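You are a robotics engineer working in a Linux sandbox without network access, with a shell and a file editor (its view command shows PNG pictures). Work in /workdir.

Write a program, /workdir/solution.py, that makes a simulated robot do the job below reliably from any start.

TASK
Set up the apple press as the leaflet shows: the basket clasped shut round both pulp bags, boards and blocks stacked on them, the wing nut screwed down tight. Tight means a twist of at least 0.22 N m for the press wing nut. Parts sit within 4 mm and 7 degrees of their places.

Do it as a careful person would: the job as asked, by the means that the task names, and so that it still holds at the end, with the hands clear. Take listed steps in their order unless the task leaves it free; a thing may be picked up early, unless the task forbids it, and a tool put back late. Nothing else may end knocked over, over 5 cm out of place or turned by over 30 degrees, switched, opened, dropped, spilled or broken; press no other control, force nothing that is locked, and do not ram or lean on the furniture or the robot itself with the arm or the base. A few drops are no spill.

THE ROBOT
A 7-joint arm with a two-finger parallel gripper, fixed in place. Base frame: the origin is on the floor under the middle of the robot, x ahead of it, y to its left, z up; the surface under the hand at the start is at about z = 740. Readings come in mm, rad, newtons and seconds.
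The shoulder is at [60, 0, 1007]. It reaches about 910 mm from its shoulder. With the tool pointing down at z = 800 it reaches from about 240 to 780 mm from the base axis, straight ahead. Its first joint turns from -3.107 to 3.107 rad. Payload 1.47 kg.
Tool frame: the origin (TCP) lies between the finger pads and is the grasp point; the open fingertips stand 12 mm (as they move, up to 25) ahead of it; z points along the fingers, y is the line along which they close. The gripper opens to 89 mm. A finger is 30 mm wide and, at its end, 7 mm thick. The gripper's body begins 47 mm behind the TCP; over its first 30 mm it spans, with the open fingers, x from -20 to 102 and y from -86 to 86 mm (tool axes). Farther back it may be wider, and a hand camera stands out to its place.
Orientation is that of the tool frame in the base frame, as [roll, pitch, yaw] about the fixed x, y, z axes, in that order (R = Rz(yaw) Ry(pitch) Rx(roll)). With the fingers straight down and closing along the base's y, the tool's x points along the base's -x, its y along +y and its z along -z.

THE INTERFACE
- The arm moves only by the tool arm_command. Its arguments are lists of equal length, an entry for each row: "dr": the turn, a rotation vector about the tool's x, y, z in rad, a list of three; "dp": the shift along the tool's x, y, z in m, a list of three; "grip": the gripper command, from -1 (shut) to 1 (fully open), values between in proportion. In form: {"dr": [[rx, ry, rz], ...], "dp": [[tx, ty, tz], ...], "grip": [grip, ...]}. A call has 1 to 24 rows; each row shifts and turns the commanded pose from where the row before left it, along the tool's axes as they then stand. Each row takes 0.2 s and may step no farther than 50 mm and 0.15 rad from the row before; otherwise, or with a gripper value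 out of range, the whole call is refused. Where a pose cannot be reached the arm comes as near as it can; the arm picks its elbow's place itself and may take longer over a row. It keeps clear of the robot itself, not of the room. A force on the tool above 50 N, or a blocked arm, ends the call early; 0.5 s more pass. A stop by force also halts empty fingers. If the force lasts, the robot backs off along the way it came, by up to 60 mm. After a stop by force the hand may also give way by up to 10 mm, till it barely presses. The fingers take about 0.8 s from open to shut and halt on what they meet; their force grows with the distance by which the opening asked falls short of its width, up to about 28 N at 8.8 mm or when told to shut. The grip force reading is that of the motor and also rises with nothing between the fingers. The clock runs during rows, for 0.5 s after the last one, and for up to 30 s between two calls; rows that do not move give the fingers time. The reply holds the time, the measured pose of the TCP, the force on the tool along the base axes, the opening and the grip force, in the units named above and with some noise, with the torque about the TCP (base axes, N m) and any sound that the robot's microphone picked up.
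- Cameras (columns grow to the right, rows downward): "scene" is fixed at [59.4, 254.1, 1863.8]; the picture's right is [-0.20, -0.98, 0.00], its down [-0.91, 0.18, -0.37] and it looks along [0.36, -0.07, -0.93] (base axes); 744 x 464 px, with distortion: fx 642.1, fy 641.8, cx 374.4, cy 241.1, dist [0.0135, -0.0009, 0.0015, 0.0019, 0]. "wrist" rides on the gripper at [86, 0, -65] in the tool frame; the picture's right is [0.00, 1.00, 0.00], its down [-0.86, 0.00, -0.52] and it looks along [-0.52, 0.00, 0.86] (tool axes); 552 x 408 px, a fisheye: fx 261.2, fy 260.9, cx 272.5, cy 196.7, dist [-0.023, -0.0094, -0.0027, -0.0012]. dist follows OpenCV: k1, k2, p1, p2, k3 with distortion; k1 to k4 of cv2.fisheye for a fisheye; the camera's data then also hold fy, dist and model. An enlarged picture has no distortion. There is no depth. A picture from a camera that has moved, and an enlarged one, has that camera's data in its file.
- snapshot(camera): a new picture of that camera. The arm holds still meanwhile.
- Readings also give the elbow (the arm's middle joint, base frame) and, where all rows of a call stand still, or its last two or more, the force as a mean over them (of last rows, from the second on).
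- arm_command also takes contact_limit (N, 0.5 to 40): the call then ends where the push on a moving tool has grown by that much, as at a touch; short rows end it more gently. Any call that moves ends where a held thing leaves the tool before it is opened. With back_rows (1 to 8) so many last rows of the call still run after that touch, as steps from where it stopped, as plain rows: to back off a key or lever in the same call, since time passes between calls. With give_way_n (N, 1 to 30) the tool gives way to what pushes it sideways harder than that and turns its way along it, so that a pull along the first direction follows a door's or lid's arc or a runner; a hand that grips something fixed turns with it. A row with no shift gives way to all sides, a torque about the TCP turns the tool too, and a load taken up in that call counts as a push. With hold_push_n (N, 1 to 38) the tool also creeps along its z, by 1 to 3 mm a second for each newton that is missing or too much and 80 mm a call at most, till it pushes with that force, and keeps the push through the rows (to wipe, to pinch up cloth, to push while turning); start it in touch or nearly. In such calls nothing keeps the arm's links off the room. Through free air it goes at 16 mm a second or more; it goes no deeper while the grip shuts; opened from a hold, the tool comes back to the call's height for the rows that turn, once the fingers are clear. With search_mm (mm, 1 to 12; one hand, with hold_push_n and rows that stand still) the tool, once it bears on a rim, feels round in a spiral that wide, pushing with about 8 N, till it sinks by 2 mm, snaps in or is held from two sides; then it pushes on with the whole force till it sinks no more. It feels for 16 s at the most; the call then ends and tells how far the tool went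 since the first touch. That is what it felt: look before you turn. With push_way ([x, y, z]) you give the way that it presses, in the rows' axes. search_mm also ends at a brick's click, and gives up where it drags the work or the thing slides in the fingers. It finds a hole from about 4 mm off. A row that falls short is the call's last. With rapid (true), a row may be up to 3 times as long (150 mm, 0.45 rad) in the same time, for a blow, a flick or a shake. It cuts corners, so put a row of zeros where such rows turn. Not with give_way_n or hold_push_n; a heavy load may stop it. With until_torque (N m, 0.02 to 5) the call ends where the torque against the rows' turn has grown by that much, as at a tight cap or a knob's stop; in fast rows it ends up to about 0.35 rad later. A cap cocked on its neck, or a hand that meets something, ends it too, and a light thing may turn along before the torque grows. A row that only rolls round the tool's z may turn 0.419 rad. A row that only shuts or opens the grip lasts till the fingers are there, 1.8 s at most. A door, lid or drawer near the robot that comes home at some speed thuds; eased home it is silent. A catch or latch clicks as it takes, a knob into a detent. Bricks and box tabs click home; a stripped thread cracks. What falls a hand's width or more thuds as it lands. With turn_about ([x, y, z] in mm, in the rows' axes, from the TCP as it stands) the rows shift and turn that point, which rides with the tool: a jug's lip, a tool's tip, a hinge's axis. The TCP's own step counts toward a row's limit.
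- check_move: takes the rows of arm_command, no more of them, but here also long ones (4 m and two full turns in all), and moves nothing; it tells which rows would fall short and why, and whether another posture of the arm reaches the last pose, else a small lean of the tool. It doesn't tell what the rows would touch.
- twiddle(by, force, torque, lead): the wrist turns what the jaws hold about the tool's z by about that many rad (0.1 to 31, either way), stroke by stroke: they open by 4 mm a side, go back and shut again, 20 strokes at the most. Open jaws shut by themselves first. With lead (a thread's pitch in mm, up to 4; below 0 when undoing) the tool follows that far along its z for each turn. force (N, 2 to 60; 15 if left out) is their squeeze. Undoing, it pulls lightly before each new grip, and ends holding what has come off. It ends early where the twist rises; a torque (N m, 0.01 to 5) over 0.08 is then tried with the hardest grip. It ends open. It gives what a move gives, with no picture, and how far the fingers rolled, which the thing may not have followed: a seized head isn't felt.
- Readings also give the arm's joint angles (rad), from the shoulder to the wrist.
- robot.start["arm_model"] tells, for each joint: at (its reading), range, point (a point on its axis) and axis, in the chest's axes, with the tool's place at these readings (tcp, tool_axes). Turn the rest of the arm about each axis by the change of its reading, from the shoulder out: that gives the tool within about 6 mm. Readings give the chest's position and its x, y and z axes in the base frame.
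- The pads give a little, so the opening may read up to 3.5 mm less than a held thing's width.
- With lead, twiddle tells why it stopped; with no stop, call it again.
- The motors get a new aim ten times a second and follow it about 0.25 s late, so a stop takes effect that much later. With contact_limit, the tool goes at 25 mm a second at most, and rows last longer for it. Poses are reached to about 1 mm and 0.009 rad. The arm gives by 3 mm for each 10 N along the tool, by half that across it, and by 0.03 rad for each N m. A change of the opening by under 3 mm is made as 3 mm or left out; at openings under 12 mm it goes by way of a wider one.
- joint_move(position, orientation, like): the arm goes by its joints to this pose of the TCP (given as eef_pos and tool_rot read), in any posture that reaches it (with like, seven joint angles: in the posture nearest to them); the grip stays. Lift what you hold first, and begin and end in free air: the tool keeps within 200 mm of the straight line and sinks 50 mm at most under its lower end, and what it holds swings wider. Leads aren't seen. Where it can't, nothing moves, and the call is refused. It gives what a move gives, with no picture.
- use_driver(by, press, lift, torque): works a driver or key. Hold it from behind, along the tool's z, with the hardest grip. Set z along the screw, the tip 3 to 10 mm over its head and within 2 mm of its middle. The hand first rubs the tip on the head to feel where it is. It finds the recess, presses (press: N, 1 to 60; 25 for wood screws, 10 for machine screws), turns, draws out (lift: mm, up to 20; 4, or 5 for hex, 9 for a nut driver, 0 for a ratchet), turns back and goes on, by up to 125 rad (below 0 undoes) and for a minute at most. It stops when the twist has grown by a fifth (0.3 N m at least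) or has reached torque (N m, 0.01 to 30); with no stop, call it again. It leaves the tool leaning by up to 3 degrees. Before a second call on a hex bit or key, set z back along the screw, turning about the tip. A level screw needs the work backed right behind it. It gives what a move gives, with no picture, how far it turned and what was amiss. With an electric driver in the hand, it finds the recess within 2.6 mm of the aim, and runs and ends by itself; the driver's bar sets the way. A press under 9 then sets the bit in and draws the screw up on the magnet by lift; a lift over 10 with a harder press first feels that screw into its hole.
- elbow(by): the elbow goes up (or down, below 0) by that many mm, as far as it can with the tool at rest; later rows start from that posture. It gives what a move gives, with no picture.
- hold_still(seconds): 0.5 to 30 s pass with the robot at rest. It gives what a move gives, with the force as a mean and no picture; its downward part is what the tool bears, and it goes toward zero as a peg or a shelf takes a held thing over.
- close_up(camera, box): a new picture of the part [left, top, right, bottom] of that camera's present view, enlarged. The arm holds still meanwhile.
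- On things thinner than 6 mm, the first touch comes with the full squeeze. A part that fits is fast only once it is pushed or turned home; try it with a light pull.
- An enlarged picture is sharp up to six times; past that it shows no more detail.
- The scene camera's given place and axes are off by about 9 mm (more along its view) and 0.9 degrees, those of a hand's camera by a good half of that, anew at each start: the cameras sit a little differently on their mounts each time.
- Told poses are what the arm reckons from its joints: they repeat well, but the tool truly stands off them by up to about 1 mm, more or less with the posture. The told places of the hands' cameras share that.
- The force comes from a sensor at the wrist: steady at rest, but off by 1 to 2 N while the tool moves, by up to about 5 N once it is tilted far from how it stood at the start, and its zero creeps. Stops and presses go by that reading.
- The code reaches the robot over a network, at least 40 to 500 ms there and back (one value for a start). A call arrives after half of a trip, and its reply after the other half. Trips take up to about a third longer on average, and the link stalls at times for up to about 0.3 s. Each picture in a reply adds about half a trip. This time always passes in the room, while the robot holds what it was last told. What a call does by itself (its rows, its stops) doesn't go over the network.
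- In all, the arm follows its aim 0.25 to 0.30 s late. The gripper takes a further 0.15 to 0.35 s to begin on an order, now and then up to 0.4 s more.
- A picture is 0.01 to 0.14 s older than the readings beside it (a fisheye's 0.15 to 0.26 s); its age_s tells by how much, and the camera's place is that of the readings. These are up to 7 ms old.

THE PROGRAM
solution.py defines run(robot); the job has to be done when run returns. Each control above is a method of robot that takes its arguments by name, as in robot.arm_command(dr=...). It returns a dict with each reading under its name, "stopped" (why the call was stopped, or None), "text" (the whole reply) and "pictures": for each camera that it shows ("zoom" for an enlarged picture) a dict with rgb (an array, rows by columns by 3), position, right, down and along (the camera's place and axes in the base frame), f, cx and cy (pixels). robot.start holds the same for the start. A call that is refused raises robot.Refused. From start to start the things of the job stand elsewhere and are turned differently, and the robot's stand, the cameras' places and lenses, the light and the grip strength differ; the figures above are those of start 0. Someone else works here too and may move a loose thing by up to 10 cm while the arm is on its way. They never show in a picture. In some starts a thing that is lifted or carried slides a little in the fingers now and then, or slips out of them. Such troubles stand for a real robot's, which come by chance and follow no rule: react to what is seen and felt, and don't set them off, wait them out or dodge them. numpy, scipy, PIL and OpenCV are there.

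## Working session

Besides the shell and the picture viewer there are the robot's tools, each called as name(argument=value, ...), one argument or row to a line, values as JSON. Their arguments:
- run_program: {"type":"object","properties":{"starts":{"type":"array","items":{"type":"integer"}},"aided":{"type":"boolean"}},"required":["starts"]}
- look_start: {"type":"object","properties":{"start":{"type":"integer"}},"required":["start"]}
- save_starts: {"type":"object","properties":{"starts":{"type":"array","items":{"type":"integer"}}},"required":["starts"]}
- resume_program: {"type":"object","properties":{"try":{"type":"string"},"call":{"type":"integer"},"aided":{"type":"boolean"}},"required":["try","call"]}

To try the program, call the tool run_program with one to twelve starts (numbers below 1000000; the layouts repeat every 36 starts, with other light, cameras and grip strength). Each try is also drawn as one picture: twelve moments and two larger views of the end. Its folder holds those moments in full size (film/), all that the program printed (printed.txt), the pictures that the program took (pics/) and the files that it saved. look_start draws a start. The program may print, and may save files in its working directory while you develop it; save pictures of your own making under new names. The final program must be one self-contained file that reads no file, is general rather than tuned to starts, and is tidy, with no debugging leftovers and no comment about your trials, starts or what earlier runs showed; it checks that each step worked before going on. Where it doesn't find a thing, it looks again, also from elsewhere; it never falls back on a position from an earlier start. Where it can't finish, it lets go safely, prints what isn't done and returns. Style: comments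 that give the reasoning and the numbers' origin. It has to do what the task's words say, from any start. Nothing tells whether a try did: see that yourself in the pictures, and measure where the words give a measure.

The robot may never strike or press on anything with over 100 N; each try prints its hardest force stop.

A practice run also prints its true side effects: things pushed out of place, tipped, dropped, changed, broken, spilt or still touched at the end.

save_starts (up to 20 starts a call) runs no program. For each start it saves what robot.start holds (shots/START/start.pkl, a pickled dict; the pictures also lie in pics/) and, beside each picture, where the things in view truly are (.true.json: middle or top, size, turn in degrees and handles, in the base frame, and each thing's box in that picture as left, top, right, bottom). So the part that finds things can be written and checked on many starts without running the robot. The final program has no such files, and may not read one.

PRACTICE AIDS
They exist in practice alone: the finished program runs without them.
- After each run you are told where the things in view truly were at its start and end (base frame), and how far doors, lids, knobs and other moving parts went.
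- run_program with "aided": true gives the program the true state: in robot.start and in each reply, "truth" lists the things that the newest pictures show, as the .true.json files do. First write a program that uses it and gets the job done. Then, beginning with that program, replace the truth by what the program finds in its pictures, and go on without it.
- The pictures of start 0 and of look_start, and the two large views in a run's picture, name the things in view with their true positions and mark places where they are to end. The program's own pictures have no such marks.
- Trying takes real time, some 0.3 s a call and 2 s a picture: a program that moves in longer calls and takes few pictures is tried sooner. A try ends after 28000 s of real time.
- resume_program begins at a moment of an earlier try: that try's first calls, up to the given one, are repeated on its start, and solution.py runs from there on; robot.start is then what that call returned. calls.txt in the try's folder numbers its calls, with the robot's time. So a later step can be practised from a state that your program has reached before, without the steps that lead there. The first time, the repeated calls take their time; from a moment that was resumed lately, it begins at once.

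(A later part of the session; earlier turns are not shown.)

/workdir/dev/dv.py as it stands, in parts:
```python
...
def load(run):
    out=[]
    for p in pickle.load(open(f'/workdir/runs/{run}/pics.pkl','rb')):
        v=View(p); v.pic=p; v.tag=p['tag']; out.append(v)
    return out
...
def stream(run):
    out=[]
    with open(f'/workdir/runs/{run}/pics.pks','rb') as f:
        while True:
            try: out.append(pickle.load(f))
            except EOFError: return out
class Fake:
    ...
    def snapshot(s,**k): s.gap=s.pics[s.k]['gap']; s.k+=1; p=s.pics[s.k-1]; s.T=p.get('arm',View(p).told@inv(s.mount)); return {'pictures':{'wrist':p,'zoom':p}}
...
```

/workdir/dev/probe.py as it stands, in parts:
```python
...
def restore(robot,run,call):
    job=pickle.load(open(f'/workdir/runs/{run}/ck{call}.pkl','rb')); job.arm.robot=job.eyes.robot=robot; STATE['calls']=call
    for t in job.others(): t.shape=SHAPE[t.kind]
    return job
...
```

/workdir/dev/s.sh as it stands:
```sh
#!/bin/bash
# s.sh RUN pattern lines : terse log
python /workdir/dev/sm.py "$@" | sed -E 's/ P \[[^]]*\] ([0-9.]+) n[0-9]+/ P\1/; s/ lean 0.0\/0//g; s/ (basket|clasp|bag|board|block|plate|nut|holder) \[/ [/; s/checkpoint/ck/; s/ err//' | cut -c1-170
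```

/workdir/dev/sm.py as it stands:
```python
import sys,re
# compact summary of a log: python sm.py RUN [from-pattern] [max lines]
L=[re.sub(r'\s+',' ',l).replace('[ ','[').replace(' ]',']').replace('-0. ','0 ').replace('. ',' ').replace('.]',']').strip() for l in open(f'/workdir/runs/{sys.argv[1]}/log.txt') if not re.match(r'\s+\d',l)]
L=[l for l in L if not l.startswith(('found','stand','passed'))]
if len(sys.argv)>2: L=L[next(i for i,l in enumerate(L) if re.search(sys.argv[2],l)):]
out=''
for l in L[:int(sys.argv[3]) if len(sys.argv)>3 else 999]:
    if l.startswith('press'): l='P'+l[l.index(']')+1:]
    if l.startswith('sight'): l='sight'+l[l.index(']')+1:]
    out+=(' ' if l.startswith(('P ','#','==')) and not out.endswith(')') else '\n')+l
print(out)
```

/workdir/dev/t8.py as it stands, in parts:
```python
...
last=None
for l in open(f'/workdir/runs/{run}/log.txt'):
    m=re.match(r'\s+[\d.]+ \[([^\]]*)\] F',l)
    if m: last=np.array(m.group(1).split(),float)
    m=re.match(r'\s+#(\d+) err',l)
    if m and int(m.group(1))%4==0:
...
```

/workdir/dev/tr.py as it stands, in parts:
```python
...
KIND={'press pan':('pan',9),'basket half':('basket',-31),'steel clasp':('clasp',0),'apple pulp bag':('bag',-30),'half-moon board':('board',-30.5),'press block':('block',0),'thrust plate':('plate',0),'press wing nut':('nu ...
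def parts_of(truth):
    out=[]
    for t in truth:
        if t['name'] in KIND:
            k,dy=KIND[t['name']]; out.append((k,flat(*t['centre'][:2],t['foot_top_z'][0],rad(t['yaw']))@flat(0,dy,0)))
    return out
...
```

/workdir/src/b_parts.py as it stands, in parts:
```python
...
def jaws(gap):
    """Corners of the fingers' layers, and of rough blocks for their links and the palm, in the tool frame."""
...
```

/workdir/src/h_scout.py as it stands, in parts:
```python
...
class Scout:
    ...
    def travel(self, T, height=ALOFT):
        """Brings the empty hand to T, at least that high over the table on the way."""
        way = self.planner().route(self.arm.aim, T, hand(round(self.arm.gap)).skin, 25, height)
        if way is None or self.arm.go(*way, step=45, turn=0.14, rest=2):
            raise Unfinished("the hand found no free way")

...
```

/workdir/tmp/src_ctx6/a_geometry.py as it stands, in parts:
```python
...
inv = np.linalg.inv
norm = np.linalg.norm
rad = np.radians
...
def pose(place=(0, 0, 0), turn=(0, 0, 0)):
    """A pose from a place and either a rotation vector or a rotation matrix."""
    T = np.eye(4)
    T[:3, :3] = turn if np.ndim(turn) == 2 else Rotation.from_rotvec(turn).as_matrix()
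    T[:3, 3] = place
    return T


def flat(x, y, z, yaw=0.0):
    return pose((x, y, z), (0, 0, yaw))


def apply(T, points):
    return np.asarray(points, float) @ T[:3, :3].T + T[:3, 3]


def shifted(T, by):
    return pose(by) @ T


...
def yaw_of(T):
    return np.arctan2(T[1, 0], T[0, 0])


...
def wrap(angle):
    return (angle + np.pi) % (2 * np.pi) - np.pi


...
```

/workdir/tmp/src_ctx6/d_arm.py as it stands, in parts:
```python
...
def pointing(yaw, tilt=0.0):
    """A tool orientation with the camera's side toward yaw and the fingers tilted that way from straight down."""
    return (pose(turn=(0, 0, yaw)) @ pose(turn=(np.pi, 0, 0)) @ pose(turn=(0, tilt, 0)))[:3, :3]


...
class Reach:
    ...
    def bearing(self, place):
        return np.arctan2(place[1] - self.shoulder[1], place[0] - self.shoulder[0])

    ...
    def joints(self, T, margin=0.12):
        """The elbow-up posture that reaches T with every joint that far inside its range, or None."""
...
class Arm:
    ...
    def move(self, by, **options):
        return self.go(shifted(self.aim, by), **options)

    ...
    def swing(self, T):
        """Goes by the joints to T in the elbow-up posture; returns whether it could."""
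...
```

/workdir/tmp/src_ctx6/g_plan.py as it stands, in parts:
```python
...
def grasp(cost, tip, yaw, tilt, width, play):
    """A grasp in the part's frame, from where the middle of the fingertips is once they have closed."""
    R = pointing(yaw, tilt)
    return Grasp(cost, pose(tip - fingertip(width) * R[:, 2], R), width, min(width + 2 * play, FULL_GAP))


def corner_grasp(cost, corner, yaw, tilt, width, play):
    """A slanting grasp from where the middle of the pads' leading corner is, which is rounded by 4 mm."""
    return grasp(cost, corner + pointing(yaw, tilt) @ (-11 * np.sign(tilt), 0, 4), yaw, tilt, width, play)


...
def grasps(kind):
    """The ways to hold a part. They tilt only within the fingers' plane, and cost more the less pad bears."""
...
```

run_program(
  starts=[8,18,23,9],
  aided=true,
)

```text
start 8: the program ran to its end; ended at 413 s after 151 calls; force stops 0; side effects: none; picture: runs/025_start8/film.png
truly, at the start (base frame, mm): press pan middle [551.0, 100.0, 847.0], turned -90.0 degrees; basket half middle [318.0, 104.0, 787.0], turned 160.0 degrees; steel clasp middle [570.0, -312.0, 769.0], turned -83.0 degrees; apple pulp bag middle [425.0, 658.0, 784.0], turned 10.0 degrees; half-moon board middle [413.0, 256.0, 747.0], turned -155.0 degrees; basket half middle [629.0, 345.0, 787.0], turned -95.0 degrees; steel clasp middle [576.0, -361.0, 769.0], turned -83.0 degrees; apple pulp bag middle [562.0, 589.0, 784.0], turned -21.0 degrees; half-moon board middle [402.0, 488.0, 747.0], turned 166.0 degrees; press block middle [508.0, -43.0, 750.0], turned -26.0 degrees; press block middle [495.0, -285.0, 750.0], turned 58.0 degrees; press block middle [609.0, -108.0, 750.0], turned -32.0 degrees; press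 block middle [470.0, -138.0, 750.0], turned 68.0 degrees; thrust plate middle [381.0, -74.0, 748.0], turned -69.0 degrees; press wing nut middle [416.0, -359.0, 752.0], turned 92.0 degrees
truly, at the end (base frame, mm): press pan middle [551.0, 100.0, 847.0], turned -90.0 degrees; basket half middle [528.0, 100.0, 829.0], turned 90.0 degrees; steel clasp middle [561.0, 171.0, 863.0], turned -90.0 degrees; apple pulp bag middle [425.0, 658.0, 784.0], turned 10.0 degrees; half-moon board middle [413.0, 256.0, 747.0], turned -155.0 degrees; basket half middle [593.0, 100.0, 829.0], turned -90.0 degrees; steel clasp middle [560.0, 29.0, 863.0], turned 90.0 degrees; apple pulp bag middle [562.0, 589.0, 784.0], turned -21.0 degrees; half-moon board middle [402.0, 488.0, 747.0], turned 166.0 degrees; press block middle [508.0, -43.0, 750.0], turned -26.0 degrees; press block middle [495.0, -285.0, 750.0], turned 58.0 degrees; press block middle [609.0, -108.0, 750.0], turned -32.0 degrees; press block middle [470.0, -138.0, 750.0], turned 68.0 degrees; thrust plate middle [381.0, -74.0, 748.0], turned -69.0 degrees; press wing nut middle [416.0, -359.0, 752.0], turned 92.0 degrees; leaflet middle [797.0, 365.0, 873.0], turned -89.0 degrees
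Stopped, since the hand found no free way.
FINAL half(0,1,0,0d) clasp(-1,-1,0,0d) bag(558,105,-42,-80d)!! board(156,116,-130,-65d)!! half(0,2,0,0d) clasp(-1,0,0,0d) bag(-489,-28,-42,69d)!! board(388,127,-130,76d)!! block(122,-52,-144,-26d)!! block(364,-65,-144,58d)!! block(187,49,-144,-32d)!! block(217,-90,-144,68d)!! plate(174,-179,-184,0d)!! nut(459,-144,-200,0d)!!
Not done: 2 x bag not in place
Not done: 2 x board not in place
Not done: 2 x block not in place
Not done: 2 x block not in place
Not done: 1 x plate not in place
Not done: 1 x nut not in place

start 18: the program ran to its end; ended at 413 s after 167 calls; force stops 0; side effects: none; picture: runs/025_start18/film.png
truly, at the start (base frame, mm): press pan middle [533.0, 140.0, 847.0], turned 167.0 degrees; basket half middle [465.0, 414.0, 787.0], turned -78.0 degrees; steel clasp middle [617.0, -164.0, 769.0], turned -112.0 degrees; apple pulp bag middle [613.0, 571.0, 784.0], turned -85.0 degrees; half-moon board middle [331.0, 307.0, 747.0], turned 61.0 degrees; basket half middle [595.0, 383.0, 787.0], turned -84.0 degrees; steel clasp middle [598.0, -211.0, 769.0], turned -112.0 degrees; apple pulp bag middle [512.0, 568.0, 784.0], turned -43.0 degrees; half-moon board middle [386.0, 587.0, 747.0], turned -65.0 degrees; press block middle [317.0, 26.0, 750.0], turned 104.0 degrees; press block middle [360.0, -91.0, 750.0], turned -131.0 degrees; press block middle [579.0, -60.0, 750.0], turned -147.0 degrees; press block middle [548.0, -348.0, 750.0], turned 81.0 degrees; thrust plate middle [472.0, -47.0, 748.0], turned 20.0 degrees; press wing nut middle [439.0, -184.0, 752.0], turned -13.0 degrees; clasp holder middle [608.0, -186.0, 752.0], turned -112.0 degrees
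truly, at the end (base frame, mm): press pan middle [533.0, 140.0, 847.0], turned 167.0 degrees; basket half middle [538.0, 162.0, 829.0], turned -12.0 degrees; steel clasp middle [460.0, 147.0, 863.0], turned -13.0 degrees; apple pulp bag middle [613.0, 571.0, 784.0], turned -85.0 degrees; half-moon board middle [331.0, 307.0, 747.0], turned 61.0 degrees; basket half middle [524.0, 100.0, 829.0], turned 167.0 degrees; steel clasp middle [602.0, 115.0, 863.0], turned 168.0 degrees; apple pulp bag middle [512.0, 568.0, 784.0], turned -43.0 degrees; half-moon board middle [386.0, 587.0, 747.0], turned -65.0 degrees; press block middle [317.0, 26.0, 750.0], turned 104.0 degrees; press block middle [579.0, -60.0, 750.0], turned -147.0 degrees; press block middle [548.0, -348.0, 750.0], turned 81.0 degrees; thrust plate middle [472.0, -47.0, 748.0], turned 20.0 degrees; press wing nut middle [439.0, -184.0, 752.0], turned -13.0 degrees; leaflet middle [780.0, 367.0, 873.0], turned -93.0 degrees
Stopped, since the hand found no free way.
FINAL half(0,1,0,1d) clasp(1,1,0,0d) bag(-19,417,-42,-72d)!! board(-234,96,-130,74d)!! half(0,1,0,0d) clasp(1,0,0,1d) bag(-117,391,-42,-30d)!! board(-244,381,-130,-52d)!! block(164,151,-144,27d)!! block(96,255,-144,-28d)!! block(69,-176,-144,-44d)!! block(-124,442,-164,-86d)!! plate(17,187,-184,0d)!! nut(19,328,-200,0d)!!
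Not done: 2 x bag not in place
Not done: 2 x board not in place
Not done: 2 x block not in place
Not done: 2 x block not in place
Not done: 1 x plate not in place
Not done: 1 x nut not in place

start 23: the program ran to its end; ended at 1293 s after 533 calls; force stops 0; side effects: none; picture: runs/025_start23/film.png
truly, at the start (base frame, mm): press pan middle [540.0, -16.0, 847.0], turned -94.0 degrees; basket half middle [435.0, 215.0, 787.0], turned -87.0 degrees; steel clasp middle [577.0, -353.0, 769.0], turned -102.0 degrees; apple pulp bag middle [468.0, 511.0, 784.0], turned 164.0 degrees; half-moon board middle [306.0, 224.0, 747.0], turned 122.0 degrees; basket half middle [572.0, 374.0, 787.0], turned 137.0 degrees; steel clasp middle [567.0, -402.0, 769.0], turned -102.0 degrees; apple pulp bag middle [558.0, 191.0, 784.0], turned -82.0 degrees; half-moon board middle [368.0, 461.0, 747.0], turned -84.0 degrees; press block middle [643.0, -314.0, 750.0], turned 90.0 degrees; press block middle [331.0, -251.0, 750.0], turned 35.0 degrees; press block middle [583.0, -166.0, 750.0], turned 12.0 degrees; press block middle [560.0, -528.0, 750.0], turned -145.0 degrees; thrust plate middle [354.0, -16.0, 748.0], turned 26.0 degrees; press wing nut middle [396.0, -394.0, 752.0], turned 73.0 degrees; clasp holder middle [572.0, -377.0, 752.0], turned -102.0 degrees
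truly, at the end (base frame, mm): press pan middle [540.0, -16.0, 847.0], turned -94.0 degrees; basket half middle [518.0, -13.0, 829.0], turned 86.0 degrees; steel clasp middle [545.0, -87.0, 863.0], turned -93.0 degrees; apple pulp bag middle [522.0, -11.0, 826.0], turned 87.0 degrees; half-moon board middle [581.0, -19.0, 877.0], turned -95.0 degrees; basket half middle [581.0, -18.0, 829.0], turned -94.0 degrees; steel clasp middle [554.0, 57.0, 863.0], turned -94.0 degrees; apple pulp bag middle [578.0, -14.0, 826.0], turned -93.0 degrees; half-moon board middle [519.0, -13.0, 877.0], turned 87.0 degrees; press block middle [549.0, -37.0, 894.0], turned -5.0 degrees; press block middle [529.0, -14.0, 914.0], turned -97.0 degrees; press block middle [551.0, 5.0, 894.0], turned -5.0 degrees; press block middle [570.0, -20.0, 914.0], turned -96.0 degrees; thrust plate middle [549.0, -16.0, 932.0], turned 110.0 degrees; press wing nut middle [549.0, -17.0, 952.0], turned 60.0 degrees
FINAL half(1,0,0,0d) clasp(-2,1,0,1d) bag(4,-3,0,1d)!! board(0,2,0,-1d) half(-1,1,0,0d) clasp(2,0,0,0d) bag(-5,-1,0,1d)!! board(2,0,0,1d) block(-1,1,0,-1d) block(1,-1,0,-3d) block(1,-1,0,-1d) block(2,0,0,-2d) plate(-1,0,0,0d) nut(0,0,0,0d)
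Not done: a bag sits 5.3 mm and 2 degrees off its place
Not done: a bag sits 4.1 mm and 2 degrees off its place

start 9: the program ran to its end; ended at 1124 s after 445 calls; force stops 0; side effects: none; picture: runs/025_start9/film.png
truly, at the start (base frame, mm): press pan middle [550.0, 127.0, 847.0], turned 91.0 degrees; basket half middle [465.0, 321.0, 787.0], turned -88.0 degrees; steel clasp middle [491.0, -262.0, 769.0], turned -111.0 degrees; apple pulp bag middle [601.0, 475.0, 784.0], turned -131.0 degrees; half-moon board middle [301.0, 271.0, 747.0], turned 50.0 degrees; basket half middle [591.0, 326.0, 787.0], turned -86.0 degrees; steel clasp middle [473.0, -309.0, 769.0], turned -111.0 degrees; apple pulp bag middle [461.0, 473.0, 784.0], turned 82.0 degrees; half-moon board middle [358.0, 436.0, 747.0], turned 142.0 degrees; press block middle [395.0, 237.0, 750.0], turned -75.0 degrees; press block middle [569.0, -122.0, 750.0], turned -38.0 degrees; press block middle [421.0, -190.0, 750.0], turned -162.0 degrees; press block middle [444.0, -61.0, 750.0], turned -96.0 degrees; thrust plate middle [340.0, -282.0, 748.0], turned 110.0 degrees; press wing nut middle [336.0, 31.0, 752.0], turned -126.0 degrees; clasp holder middle [482.0, -284.0, 752.0], turned -111.0 degrees
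truly, at the end (base frame, mm): press pan middle [550.0, 127.0, 847.0], turned 91.0 degrees; basket half middle [508.0, 125.0, 829.0], turned 91.0 degrees; steel clasp middle [542.0, 54.0, 863.0], turned -88.0 degrees; apple pulp bag middle [569.0, 124.0, 826.0], turned -89.0 degrees; half-moon board middle [572.0, 126.0, 877.0], turned -88.0 degrees; basket half middle [573.0, 127.0, 829.0], turned -89.0 degrees; steel clasp middle [539.0, 197.0, 863.0], turned 94.0 degrees; apple pulp bag middle [512.0, 123.0, 826.0], turned 90.0 degrees; half-moon board middle [509.0, 125.0, 877.0], turned 91.0 degrees; press block middle [543.0, 106.0, 894.0], turned -178.0 degrees; press block middle [563.0, 126.0, 914.0], turned -89.0 degrees; press block middle [519.0, 128.0, 914.0], turned -89.0 degrees; press block middle [540.0, 148.0, 894.0], turned 2.0 degrees; thrust plate middle [540.0, 126.0, 932.0], turned 20.0 degrees; press wing nut middle [541.0, 126.0, 952.0], turned -69.0 degrees
FINAL half(-1,2,0,0d) clasp(1,0,0,1d) bag(3,-2,0,0d) board(1,0,0,1d) half(0,1,0,0d) clasp(-2,1,0,3d) bag(-3,-1,0,-1d) board(-1,2,0,0d) block(0,2,0,1d) block(1,1,0,0d) block(2,1,0,0d) block(0,1,0,1d) plate(-1,1,0,0d) nut(-1,0,0,0d)
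```

```bash
cd /workdir; for r in 025_start8 025_start18; do echo $r; grep -n "stand" runs/$r/log.txt | head -2; tail -12 runs/$r/log.txt | cut -c1-200; done; dev/s.sh 025_start23 "== bag" 22;  dev/s.sh 025_start9 "== bag" 18
```

```text
025_start8
31:  stand [ 873.4 -160.9  740.2] 90 0.36 606
32:  stand [705.9 366.  740.2] -89 0.34 556
    394.3 [ 561.5  167.1 1024.2] F [0.1 0.4 0.8] T [-3.  8. -2.] gap 26.0 q3,7 [1.  2.3]  
  press [560.7  99.2 742.2] [ 0.4 -0.7  2.  -0.2] 0.58 n2007
  seated [-0.2  0.9 -0.8 -0.1  0.  -0.1] 0.57 n620
    #51 err clasp [ 0.5 -0.9  1. ] y-0.1 lean 0.1/0 pan [ 0.7 -0.8  2.2] y0.0 lean 0.0/0
checkpoint 146
== bag cost 5.6 drop 29 [-13.4  38. ] [90. 38.] [-35.6  29.5  92.7]
    402.7 [ 561.5  167.2 1024.2] F [0.5 0.5 0.7] T [-2.  7. -2.] gap 57.2 q3,7 [1.  2.3]  
    409.5 [486.8 594.1 996.8] F [0.3 0.5 0.1] T [-5.  4. -5.] gap 57.2 q3,7 [0.8 1.6]  
    410.7 [487.1 593.8 997. ] F [ 0.   0.6 -0. ] T [-6. -2. -5.] gap 57.2 q3,7 [0.8 1.6]  
  press [564.6  92.5 740. ] [ 3.8 -6.7 -0.2  0. ] 0.50 n158
sight bag [564.2 589.2 785.5] [ 3.6 -4.7  0. ] 0.93 0.62
    #52 err bag [ 2.  -0.4  0.2] y0.7 lean 0.0/0
025_start18
31:  stand [ 871.9 -109.9  740.1] 90 0.33 630
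32:  stand [688.3 375.9 740.1] -93 0.25 559
sight bag [511.9 567.8 785.4] [-0.9  0.1  0. ] 0.97 0.64
    #54 err bag [-0.5 -0.7  0.1] y0.0 lean 0.0/0
    400.4 [518.2 556.1 859.7] F [ 0.6  0.3 -0.2] T [-2.  6.  5.] gap 73.7 q3,7 [ 1.3 -1.1]  
sight bag [511.9 568.2 785.4] [-0.   0.4  0. ] 0.84 0.43
    #55 err bag [-0.5 -0.3  0.1] y0.1 lean 0.0/0
    402.1 [518.6 557.  859.6] F [ 0.3  0.  -0.2] T [2. 3. 2.] gap 73.7 q3,7 [ 1.3 -1.1]  
    404.6 [518.4 556.5 829.6] F [0.1 0.2 0.3] T [-4. -1.  2.] gap 73.7 q3,7 [ 1.3 -1.1]  
    406.5 [518.2 556.5 830. ] F [-0.2  0.   0.2] T [ 0. -5.  2.] gap 49.3 q3,7 [ 1.3 -1.1]  
    408.6 [518.2 556.5 829.9] F [-0.2  0.1  0.1] T [-1. -3.  1.] gap 73.7 q3,7 [ 1.3 -1.1]  
LOST bag
    410.4 [518.4 557.2 860.7] F [ 0.2  0.  -0.2] T [2. 2. 1.] gap 73.7 q3,7 [ 1.3 -1.1]  
    412.1 [518.6 557.1 860.6] F [ 0.2 -0.1 -0.2] T [3. 2. 1.] gap 88.4 q3,7 [ 1.3 -1.1]  
 == bag cost 2.5 drop 23 [-82 8] [-94 8] [-28.3 29.4 97.4] P0.50
sight [0 -3.3 0] 0.95 0.59 #47 [0.1 -2.2 -0.6] y-1.1
sight [-0.9 1.8 0] 0.75 0.58 #48 [-0.8 -0.3 -0.6] y-0.4
resting [1.2 -0.9 -0.5] [-0.2 -0.2 -0.7] 0.53 #49 [-0.6 -1.1 -0.5] y-1.2 lean 0.2/1 P0.56
held [0.2 -0.1 0 0.1 0.1 0.2] 0.71 n249 P0.47 #51 [-1.5 -1.3 -0.5] y-1.0 lean 0.1/1 pan [0.2 0.7 0] y-0.1
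held [0.1 -0.1 0.1 0 -0.1 0.1] 0.69 n253 P0.49 #52 [-1.5 -1 -0.5] y-1.2 lean 0.2/1 pan [0.3 0.5 0.2] y0.0
lowered [-0.7 0.4 -1.2] drop 22.7 False P0.61
seated [-3.7 3.8 0.3 -1.3 0.8 0.8] 0.58 n484 #54 [-1.7 -0.6 0.1] y-0.1 lean 1.6/0 pan [0.3 0.4 -0.2] y0.1
ck 160 == bag cost 2.5 drop 24 [-16.1 8] [-93.9 8] [28.3 29.4 97.4] P0.00
 == bag cost 2.5 drop 23 [48.9 8] [91.7 8] [28.3 29.4 97.4] P0.46
sight [-0.8 -1.1 0] 0.97 0.58 #47 [-1.4 3 -0.4] y-0.1
sight [-0.3 -1.4 0] 0.93 0.52 #48 [-1.7 1.6 -0.4] y0.4
resting [0.4 -0.6 -1.2] [0.1 -0.2 0.9] 0.54 #49 [-1 2.9 -0.4] y1.2 lean 0.1/1 P0.59
held [0.8 0.5 0.1 0.2 -1.9 -2.2] 0.75 n276 P0.34 #51 [-1.9 2.2 -0.2] y0.6 lean 2.0/2 pan [-1.8 1.3 -2.2] y0.6
held [0.3 0.2 -0.1 0.1 -0.3 -0.2] 0.73 n287 P0.37 #52 [-1 1.2 -0.1] y0.8 pan [-0.7 0.7 -0.9] y0.8
lowered [-1 -1 -1] drop 23.2 False P0.54
seated [-3.1 -2.4 -0.7 -0.6 -0.5 1.2] 0.50 n486
```

```bash
cd /workdir
cat > dev/bags.py <<'E'
from dv import *
import glob,re,os,ov
from tr import KIND
def bagdata(run):
    L=open(f'/workdir/runs/{run}/log.txt').read().split('\n'); P=None
    for i,l in enumerate(L):
        if l.startswith('== bag'):
            seg=[]
            for m in L[i+1:]:
                if m.startswith(('==','checkpoint')): break
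                seg.append(m)
            ns=[int(x) for m in seg for x in re.findall(r'#(\d+) err',m)]
            lo=[m for m in seg if 'lowered' in m]; se=[m for m in seg if 'seated' in m]
            if not(lo and se): continue
            P=P or stream(run); out=[]
            for n in ns[-2:]:
                tr=P[n]['truth']
                if not tr: break
                pan=[t for t in tr if t['name']=='press pan']
                if not pan: break
                pan=pan[0]; T=flat(*pan['centre'][:2],0,rad(pan['yaw']))@flat(0,9,0)
                out.append((T,[t for t in tr if t['name']=='apple pulp bag']))
            if len(out)<2: continue
            b0=max(out[0][1],key=lambda t:t['centre'][2]); b1=min(out[1][1],key=lambda t:norm(np.subtract(t['centre'],b0['centre'])[:2]))
            T=out[0][0]
            if apply(inv(T),b0['centre'])[1]<0: T=T@flat(0,0,0,np.pi)
            nums=[float(x) for x in re.findall(r'-?\d+\.?\d*',l)]
            e=np.array([float(x) for x in re.findall(r'-?\d+\.?\d*',lo[-1])][:3])
            f=lambda b:(apply(inv(T),b['centre'])[:2]-(0,30),round(np.degrees(wrap(rad(b['yaw'])-yaw_of(T)))),b['tilt'])
            print(run,'drop',nums[1],'tilt',nums[5],'g',nums[6:9],'camx',round(np.cos(rad(nums[4])-yaw_of(T))),'before',*f(b0),'landing err',(inv(T)[:3,:3]@e)[:2],'after',*f(b1))
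np.set_printoptions(precision=1)
for r in sys.argv[1:] or sorted(os.path.basename(p) for p in glob.glob('/workdir/runs/0[12]*_start*') if os.path.basename(p)>'017'):
    try: bagdata(r)
    except Exception as e: print(r,repr(e)[:80])
E
cd dev; OMP_NUM_THREADS=1 python bags.py; python - <<'E'
import json
print([t for t in json.load(open('/workdir/shots/0/pics/000_scene.true.json'))['things'] if 'bag' in t['name']][0]); d=json.load(open('/workdir/shots/0/pics/000_scene.true.json')); print({k:(v if k!='things' else 0) for k,v in d.items()})
E
```

```text
018_start2 ValueError('matmul: Input operand 1 has a mismatch in its core dimension 0, with
019_start2 ValueError('matmul: Input operand 1 has a mismatch in its core dimension 0, with
020_start8 drop 23.0 tilt 8.0 g [-28.3, 29.4, 97.4] camx 1 before [1. 0.] -2 0 landing err [-0.6 -1.3] after [-3.  0.] 1 0
020_start8 drop 27.0 tilt 22.0 g [-29.8, 29.7, 95.9] camx 1 before [3. 2.] -1 0 landing err [-0.  -0.2] after [0. 1.] -2 0
021_start0 drop 23.0 tilt 8.0 g [28.3, 29.4, 97.4] camx -1 before [0. 2.] 0 2 landing err [-0.1  1. ] after [3. 2.] -1 0
021_start0 drop 27.0 tilt 22.0 g [-29.8, 29.7, 95.9] camx 1 before [-1.  1.] 1 2 landing err [-0.2  0. ] after [-5.  0.] 1 0
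024_start15 drop 23.0 tilt 8.0 g [-28.3, 29.4, 97.4] camx 1 before [-1.9  2.3] 1 1 landing err [-0.6  0.8] after [-2.5  0.1] 0 0
024_start15 drop 24.0 tilt 15.0 g [-31.1, 29.4, 96.9] camx 1 before [0.  1.4] 1 0 landing err [-0.   0.1] after [-2.7 -0.2] 0 0
024_start8 drop 23.0 tilt 8.0 g [-28.3, 29.4, 97.4] camx 1 before [-2.  1.] 0 0 landing err [0.4 1. ] after [-3.  1.] 1 0
024_start8 drop 27.0 tilt 22.0 g [-29.8, 29.7, 95.9] camx 1 before [0. 3.] -2 1 landing err [0.7 0.2] after [ 1. -1.] -2 0
025_start23 drop 23.0 tilt 8.0 g [-28.3, 29.4, 97.4] camx 1 before [-1.9  2. ] 1 1 landing err [-0.4 -0.7] after [-4.6 -1.2] 1 0
025_start23 drop 24.0 tilt 8.0 g [28.3, 29.4, 97.4] camx -1 before [1.4 2.2] -1 0 landing err [0.3 0.5] after [ 3.7 -2.7] 1 0
025_start9 drop 23.0 tilt 8.0 g [28.3, 29.4, 97.4] camx -1 before [-0.7 -1. ] 0 0 landing err [ 1. -1.] after [ 3.3 -2.1] 0 0
025_start9 drop 23.0 tilt 8.0 g [-28.3, 29.4, 97.4] camx 1 before [-2.3  3. ] 1 0 landing err [-0.1 -1. ] after [-3.3 -0.9] -1 0
{'name': 'apple pulp bag', 'centre': [574.0, 514.0, 784.0], 'size': [100.0, 44.0, 88.0], 'yaw': -21.0, 'tilt': 0, 'foot_top_z': [740.0, 828.0], 'box': [158, 197, 201, 264]}
{'time_s': 0.0, 'things': 0}
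```

```bash
cd /workdir; cp solution.py dev/wrapper.py; cat > solution.py <<'E'
import sys,traceback,os; sys.path[:0]=['/workdir/src','/workdir/dev']
from tr import *
def run(robot):
    arm=Arm(robot); R=arm.reach
    def bags(cam='wrist'): return [T for k,T in parts_of(robot.snapshot(camera=cam)['truth']) if k=='bag']
    B=min(bags('scene'),key=lambda T:norm(T[:2,3]))
    arm.swing(pose((*B[:2,3]*.8,1100),pointing(R.bearing(B[:3,3]))))
    res={}
    for rep in range(3):
      for name,tilt,x,depth,drop,wide in (('base',8,25,14,23,6),('wide',8,25,14,23,30),('t22',22,21,14,27,6),('t22w',22,21,14,27,30),('d9',8,25,9,18,6),('d9w',8,25,9,18,30)):
        s=(1,-1,1)[rep]
        gs=[grasp(0,(s*x,29.4,88-depth),yaw,-s*np.cos(yaw)*rad(tilt),43,7) for yaw in (0,np.pi)]
        gs=[g for g in gs if R.joints(B@g.T) is not None]; g=min(gs,key=lambda g:abs(R.joints(B@g.T)[6])); take=B@g.T
        arm.jaws(62); arm.go(shifted(arm.aim,0*UP),shifted(take,60*UP),step=40); arm.go(take,step=10); arm.jaws(0); arm.move(drop*UP,step=8,rest=3)
        near=lambda:min(bags(),key=lambda T:norm(T[:2,3]-B[:2,3]))
        b0=near(); gap=arm.gap; arm.jaws(arm.gap+wide); arm.move(50*UP); B=near()
        d=apply(inv(b0)@B,(0,30,0))-(0,30,0); res.setdefault(name,[]).append((round(s*d[0],1).item(),round(d[1],1).item(),round(np.degrees(yaw_of(inv(b0)@B))),round(-d[2]),round(gap)))
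    for k,v in res.items(): print(k,v)
E
```

```text
(no output)
```

run_program(
  starts=[23,9],
  aided=true,
)

```text
start 23: the program ran to its end; ended at 252 s after 168 calls; force stops 0; side effects: none; picture: runs/026_start23/film.png
truly, at the start (base frame, mm): press pan middle [540.0, -16.0, 847.0], turned -94.0 degrees; basket half middle [435.0, 215.0, 787.0], turned -87.0 degrees; steel clasp middle [577.0, -353.0, 769.0], turned -102.0 degrees; apple pulp bag middle [468.0, 511.0, 784.0], turned 164.0 degrees; half-moon board middle [306.0, 224.0, 747.0], turned 122.0 degrees; basket half middle [572.0, 374.0, 787.0], turned 137.0 degrees; steel clasp middle [567.0, -402.0, 769.0], turned -102.0 degrees; apple pulp bag middle [558.0, 191.0, 784.0], turned -82.0 degrees; half-moon board middle [368.0, 461.0, 747.0], turned -84.0 degrees; press block middle [643.0, -314.0, 750.0], turned 90.0 degrees; press block middle [331.0, -251.0, 750.0], turned 35.0 degrees; press block middle [583.0, -166.0, 750.0], turned 12.0 degrees; press block middle [560.0, -528.0, 750.0], turned -145.0 degrees; thrust plate middle [354.0, -16.0, 748.0], turned 26.0 degrees; press wing nut middle [396.0, -394.0, 752.0], turned 73.0 degrees; clasp holder middle [572.0, -377.0, 752.0], turned -102.0 degrees
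truly, at the end (base frame, mm): press pan middle [540.0, -16.0, 847.0], turned -94.0 degrees; basket half middle [435.0, 215.0, 787.0], turned -87.0 degrees; steel clasp middle [577.0, -353.0, 769.0], turned -102.0 degrees; apple pulp bag middle [468.0, 511.0, 784.0], turned 164.0 degrees; half-moon board middle [306.0, 224.0, 747.0], turned 122.0 degrees; basket half middle [572.0, 374.0, 787.0], turned 137.0 degrees; steel clasp middle [567.0, -402.0, 769.0], turned -102.0 degrees; apple pulp bag middle [568.0, 119.0, 784.0], turned -53.0 degrees; half-moon board middle [368.0, 461.0, 747.0], turned -84.0 degrees; press block middle [643.0, -314.0, 750.0], turned 90.0 degrees; press block middle [331.0, -251.0, 750.0], turned 35.0 degrees; press block middle [583.0, -166.0, 750.0], turned 12.0 degrees; press block middle [560.0, -528.0, 750.0], turned -145.0 degrees; thrust plate middle [354.0, -16.0, 748.0], turned 26.0 degrees; press wing nut middle [396.0, -394.0, 752.0], turned 73.0 degrees; leaflet middle [794.0, 208.0, 873.0], turned -86.0 degrees
base [(3.1, 0.6, 3, 23, 43), (-0.0, 0.0, 0, 0, 0), (5.7, 1.1, 2, 23, 43)]
wide [(6.3, 0.8, 3, 22, 43), (-0.0, 0.0, 0, 0, 0), (10.8, -0.0, 1, 23, 43)]
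t22 [(6.3, -3.6, 1, 26, 43), (-0.0, 0.0, 0, 0, 0), (6.8, -1.8, 0, 27, 44)]
t22w [(8.6, -6.5, 0, 26, 43), (-0.0, 0.0, 0, 0, 0), (3.4, 2.9, 5, 27, 44)]
d9 [(7.7, -2.1, 3, 17, 42), (-0.0, 0.0, 0, 0, 0), (2.6, -1.4, 3, 17, 42)]
d9w [(6.3, -3.1, 2, 17, 42), (-0.0, 0.0, 0, 0, 0), (4.1, 1.0, 6, 18, 42)]

start 9: the program crashed; ended at 34 s after 20 calls; force stops 0; side effects: none; picture: runs/026_start9/film.png
truly, at the start (base frame, mm): press pan middle [550.0, 127.0, 847.0], turned 91.0 degrees; basket half middle [465.0, 321.0, 787.0], turned -88.0 degrees; steel clasp middle [491.0, -262.0, 769.0], turned -111.0 degrees; apple pulp bag middle [601.0, 475.0, 784.0], turned -131.0 degrees; half-moon board middle [301.0, 271.0, 747.0], turned 50.0 degrees; basket half middle [591.0, 326.0, 787.0], turned -86.0 degrees; steel clasp middle [473.0, -309.0, 769.0], turned -111.0 degrees; apple pulp bag middle [461.0, 473.0, 784.0], turned 82.0 degrees; half-moon board middle [358.0, 436.0, 747.0], turned 142.0 degrees; press block middle [395.0, 237.0, 750.0], turned -75.0 degrees; press block middle [569.0, -122.0, 750.0], turned -38.0 degrees; press block middle [421.0, -190.0, 750.0], turned -162.0 degrees; press block middle [444.0, -61.0, 750.0], turned -96.0 degrees; thrust plate middle [340.0, -282.0, 748.0], turned 110.0 degrees; press wing nut middle [336.0, 31.0, 752.0], turned -126.0 degrees; clasp holder middle [482.0, -284.0, 752.0], turned -111.0 degrees
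truly, at the end (base frame, mm): press pan middle [550.0, 127.0, 847.0], turned 91.0 degrees; basket half middle [465.0, 321.0, 787.0], turned -88.0 degrees; steel clasp middle [491.0, -262.0, 769.0], turned -111.0 degrees; apple pulp bag middle [601.0, 475.0, 784.0], turned -131.0 degrees; half-moon board middle [301.0, 271.0, 747.0], turned 50.0 degrees; basket half middle [591.0, 326.0, 787.0], turned -86.0 degrees; steel clasp middle [473.0, -309.0, 769.0], turned -111.0 degrees; apple pulp bag middle [462.0, 482.0, 784.0], turned 82.0 degrees; half-moon board middle [358.0, 436.0, 747.0], turned 142.0 degrees; press block middle [395.0, 237.0, 750.0], turned -75.0 degrees; press block middle [569.0, -122.0, 750.0], turned -38.0 degrees; press block middle [421.0, -190.0, 750.0], turned -162.0 degrees; press block middle [444.0, -61.0, 750.0], turned -96.0 degrees; thrust plate middle [340.0, -282.0, 748.0], turned 110.0 degrees; press wing nut middle [336.0, 31.0, 752.0], turned -126.0 degrees; leaflet middle [792.0, 403.0, 873.0], turned -92.0 degrees
Traceback (most recent call last):
  File "solution.py", line 13, in run
    gs=[g for g in gs if R.joints(B@g.T) is not None]; g=min(gs,key=lambda g:abs(R.joints(B@g.T)[6])); take=B@g.T
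                                                         ~~~^^^^^^^^^^^^^^^^^^^^^^^^^^^^^^^^^^^^^^^^^
ValueError: min() iterable argument is empty
```

```bash
cd /workdir; cat > solution.py <<'E'
import sys,traceback,os; sys.path[:0]=['/workdir/src','/workdir/dev']
from tr import *
import i_job,probe
def run(robot):
    job=probe.restore(robot,'025_start23',160); arm=job.arm; R=arm.reach
    def bag(): return min([T for k,T in parts_of(robot.snapshot(camera='wrist')['truth']) if k=='bag'],key=lambda T:norm(T[:2,3]-job.pan.T[:2,3]))
    B0=job.press[-1].T; S=min((job.pan.T@flat(0,0,42,a) for a in (0,np.pi)),key=lambda S:abs(wrap(yaw_of(S)-yaw_of(B0))))
    err=lambda:(apply(inv(S)@(B:=bag()),(0,30,0))-(0,30,0),round(np.degrees(yaw_of(inv(S)@B))))
    print('start',err()); arm.jaws(0)
    for push,x,by in ((3,-20,4),(6,-20,4),(10,-20,4),(6,20,-5),(10,20,-5),(6,0,5),(15,0,-5)):
        T=S@pose((x,36,88+25),pointing(np.pi/2))
        job.travel(shifted(T,20*UP),0); arm.go(shifted(T,-5*UP),step=2,contact_limit=2); z=arm.T[2,3]; f0=arm.force.copy()
        arm.move(-push*.3*UP,rest=2); f1=arm.force-f0
        arm.move(S[:3,0]*by,step=1,rest=2); f2=S[:3,:3].T@(arm.force-f0)
        arm.move(25*UP,step=5); print(push,x,by,round(z-T[2,3],1),f1,f2,err())
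E
```

```text
(no output)
```

resume_program(
  try="025_start23",
  call=160,
  aided=true,
)

```text
start 23: the program ran to its end; ended at 508 s after 44 calls; force stops 0; side effects: none; picture: runs/027_start23/film.png
truly, at the start (base frame, mm): press pan middle [540.0, -16.0, 847.0], turned -94.0 degrees; basket half middle [435.0, 215.0, 787.0], turned -87.0 degrees; steel clasp middle [577.0, -353.0, 769.0], turned -102.0 degrees; apple pulp bag middle [468.0, 511.0, 784.0], turned 164.0 degrees; half-moon board middle [306.0, 224.0, 747.0], turned 122.0 degrees; basket half middle [572.0, 374.0, 787.0], turned 137.0 degrees; steel clasp middle [567.0, -402.0, 769.0], turned -102.0 degrees; apple pulp bag middle [558.0, 191.0, 784.0], turned -82.0 degrees; half-moon board middle [368.0, 461.0, 747.0], turned -84.0 degrees; press block middle [643.0, -314.0, 750.0], turned 90.0 degrees; press block middle [331.0, -251.0, 750.0], turned 35.0 degrees; press block middle [583.0, -166.0, 750.0], turned 12.0 degrees; press block middle [560.0, -528.0, 750.0], turned -145.0 degrees; thrust plate middle [354.0, -16.0, 748.0], turned 26.0 degrees; press wing nut middle [396.0, -394.0, 752.0], turned 73.0 degrees; clasp holder middle [572.0, -377.0, 752.0], turned -102.0 degrees
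truly, at the end (base frame, mm): press pan middle [540.0, -16.0, 847.0], turned -94.0 degrees; basket half middle [517.0, -14.0, 829.0], turned 86.0 degrees; steel clasp middle [545.0, -87.0, 863.0], turned -93.0 degrees; apple pulp bag middle [468.0, 511.0, 784.0], turned 164.0 degrees; half-moon board middle [306.0, 224.0, 747.0], turned 122.0 degrees; basket half middle [581.0, -18.0, 829.0], turned -94.0 degrees; steel clasp middle [554.0, 56.0, 863.0], turned -94.0 degrees; apple pulp bag middle [578.0, -14.0, 826.0], turned -93.0 degrees; half-moon board middle [368.0, 461.0, 747.0], turned -84.0 degrees; press block middle [643.0, -314.0, 750.0], turned 90.0 degrees; press block middle [331.0, -251.0, 750.0], turned 35.0 degrees; press block middle [583.0, -166.0, 750.0], turned 12.0 degrees; press block middle [560.0, -528.0, 750.0], turned -145.0 degrees; thrust plate middle [354.0, -16.0, 748.0], turned 26.0 degrees; press wing nut middle [396.0, -394.0, 752.0], turned 73.0 degrees; leaflet middle [794.0, 208.0, 873.0], turned -86.0 degrees
start (array([-4.2, -1.5,  0.2]), 1)
3 -20 4 3.9 [-0.2 -0.2  1.7] [-0.2  0.5 -0.1] (array([-4.2, -1.5,  0.2]), 0)
6 -20 4 3.5 [-0.3 -0.5  2.4] [-0.2  0.1 -0.1] (array([-4.2, -1.5,  0.2]), 0)
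10 -20 4 4.3 [-0.8 -0.2  3.8] [-0.3  0.6 -0.1] (array([-4.2, -1.5,  0.2]), 0)
6 20 -5 5.0 [-0.7  0.   3.2] [ 0.4  0.6 -0.2] (array([-4.2, -1.5,  0.2]), 0)
10 20 -5 5.3 [-1.2  0.2  4.9] [ 0.1  0.5 -0.4] (array([-4.2, -1.5,  0.2]), 0)
6 0 5 -0.7 [-1.2  0.   3.2] [-2.7  1.   2.9] (array([-3.2, -1.4,  0.2]), 0)
15 0 -5 -0.6 [-2.6 -0.   7.1] [ 5.1 -2.1  8.5] (array([-4.2, -1.5,  0.2]), 1)
```

```bash
cd /workdir; cat > solution.py <<'E'
import sys,traceback,os; sys.path[:0]=['/workdir/src','/workdir/dev']
from tr import *
import i_job,probe
def run(robot):
    job=probe.restore(robot,'025_start23',160); arm=job.arm; R=arm.reach
    def bag(): return min([T for k,T in parts_of(robot.snapshot(camera='wrist')['truth']) if k=='bag'],key=lambda T:norm(T[:2,3]-job.pan.T[:2,3]))
    B0=job.press[-1].T; S=min((job.pan.T@flat(0,0,42,a) for a in (0,np.pi)),key=lambda S:abs(wrap(yaw_of(S)-yaw_of(B0))))
    def err(): B=bag(); return (apply(inv(S)@B,(0,30,0))-(0,30,0))[:2],round(np.degrees(yaw_of(inv(S)@B)))
    print('start',err()); arm.jaws(0)
    for push,x,by in ((2,-8,(4,0)),(2,-8,(4,0)),(2,8,(-4,0)),(3.5,-8,(4,0)),(3.5,-8,(4,0)),(3.5,8,(-6,0)),(3.5,-8,(6,0)),(3.5,0,(0,4)),(3.5,0,(0,-4)),(5,8,(-4,0)),(5,-8,(4,0))):
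        T=S@corner_grasp(0,(x,28-by[1]*2,88),np.pi/2,-.3,0,0).T
        job.travel(shifted(T,20*UP),0); arm.go(shifted(T,-5*UP),step=2,contact_limit=2); z=arm.T[2,3]; f0=arm.force.copy()
        arm.move(-push*UP,rest=2); f1=arm.force-f0
        arm.move(S[:3,:2]@by,step=1,rest=2); f2=S[:3,:3].T@(arm.force-f0)
        arm.move(25*UP,step=5); print(push,x,by,round(z-T[2,3],1),f1[2].round(1),f2,*err())
E
```

```text
(no output)
```

resume_program(
  try="025_start23",
  call=160,
  aided=true,
)

```text
start 23: the program ran to its end; ended at 549 s after 68 calls; force stops 0; side effects: none; picture: runs/028_start23/film.png
truly, at the start (base frame, mm): press pan middle [540.0, -16.0, 847.0], turned -94.0 degrees; basket half middle [435.0, 215.0, 787.0], turned -87.0 degrees; steel clasp middle [577.0, -353.0, 769.0], turned -102.0 degrees; apple pulp bag middle [468.0, 511.0, 784.0], turned 164.0 degrees; half-moon board middle [306.0, 224.0, 747.0], turned 122.0 degrees; basket half middle [572.0, 374.0, 787.0], turned 137.0 degrees; steel clasp middle [567.0, -402.0, 769.0], turned -102.0 degrees; apple pulp bag middle [558.0, 191.0, 784.0], turned -82.0 degrees; half-moon board middle [368.0, 461.0, 747.0], turned -84.0 degrees; press block middle [643.0, -314.0, 750.0], turned 90.0 degrees; press block middle [331.0, -251.0, 750.0], turned 35.0 degrees; press block middle [583.0, -166.0, 750.0], turned 12.0 degrees; press block middle [560.0, -528.0, 750.0], turned -145.0 degrees; thrust plate middle [354.0, -16.0, 748.0], turned 26.0 degrees; press wing nut middle [396.0, -394.0, 752.0], turned 73.0 degrees; clasp holder middle [572.0, -377.0, 752.0], turned -102.0 degrees
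truly, at the end (base frame, mm): press pan middle [540.0, -16.0, 847.0], turned -94.0 degrees; basket half middle [518.0, -14.0, 829.0], turned 86.0 degrees; steel clasp middle [546.0, -88.0, 863.0], turned -96.0 degrees; apple pulp bag middle [468.0, 511.0, 784.0], turned 164.0 degrees; half-moon board middle [306.0, 224.0, 747.0], turned 122.0 degrees; basket half middle [582.0, -19.0, 829.0], turned -93.0 degrees; steel clasp middle [555.0, 55.0, 863.0], turned -97.0 degrees; apple pulp bag middle [581.0, -19.0, 826.0], turned -95.0 degrees; half-moon board middle [368.0, 461.0, 747.0], turned -84.0 degrees; press block middle [643.0, -314.0, 750.0], turned 90.0 degrees; press block middle [331.0, -251.0, 750.0], turned 35.0 degrees; press block middle [583.0, -166.0, 750.0], turned 12.0 degrees; press block middle [560.0, -528.0, 750.0], turned -145.0 degrees; thrust plate middle [354.0, -16.0, 748.0], turned 26.0 degrees; press wing nut middle [396.0, -394.0, 752.0], turned 73.0 degrees; leaflet middle [794.0, 208.0, 873.0], turned -86.0 degrees
start (array([-4.2, -1.5]), 1)
2 -8 (4, 0) 10.3 3.1 [-2.2 -0.   3. ] [-4.2 -1.5] 0
2 -8 (4, 0) 10.0 2.9 [-2.6  0.   3. ] [-3.2 -1.4] -1
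2 8 (-4, 0) 10.0 3.7 [ 2.2 -0.5  3.5] [-3.3 -0.4] 0
3.5 -8 (4, 0) 10.3 4.6 [-3.2 -0.1  5.6] [-2.3 -0.3] -1
3.5 -8 (4, 0) 10.1 4.4 [-3.1  0.2  4.8] [-1.4  0.7] -2
3.5 8 (-6, 0) 10.5 4.6 [3.8 0.5 5.2] [-2.4  1.7] 0
3.5 -8 (6, 0) 11.3 4.3 [-3.3  1.2  5.7] [0.6 1.9] -1
3.5 0 (0, 4) 11.3 4.6 [ 0.1 -2.1  6.4] [0.6 0.9] -1
3.5 0 (0, -4) 17.3 4.4 [0.  2.8 3.2] [0.6 0.9] -1
5 8 (-4, 0) 10.6 7.5 [ 2.9 -0.5  7.7] [-0.4  1.8] 0
5 -8 (4, 0) 10.8 7.3 [-3.8  0.   7.7] [0.6 1.9] -1
```

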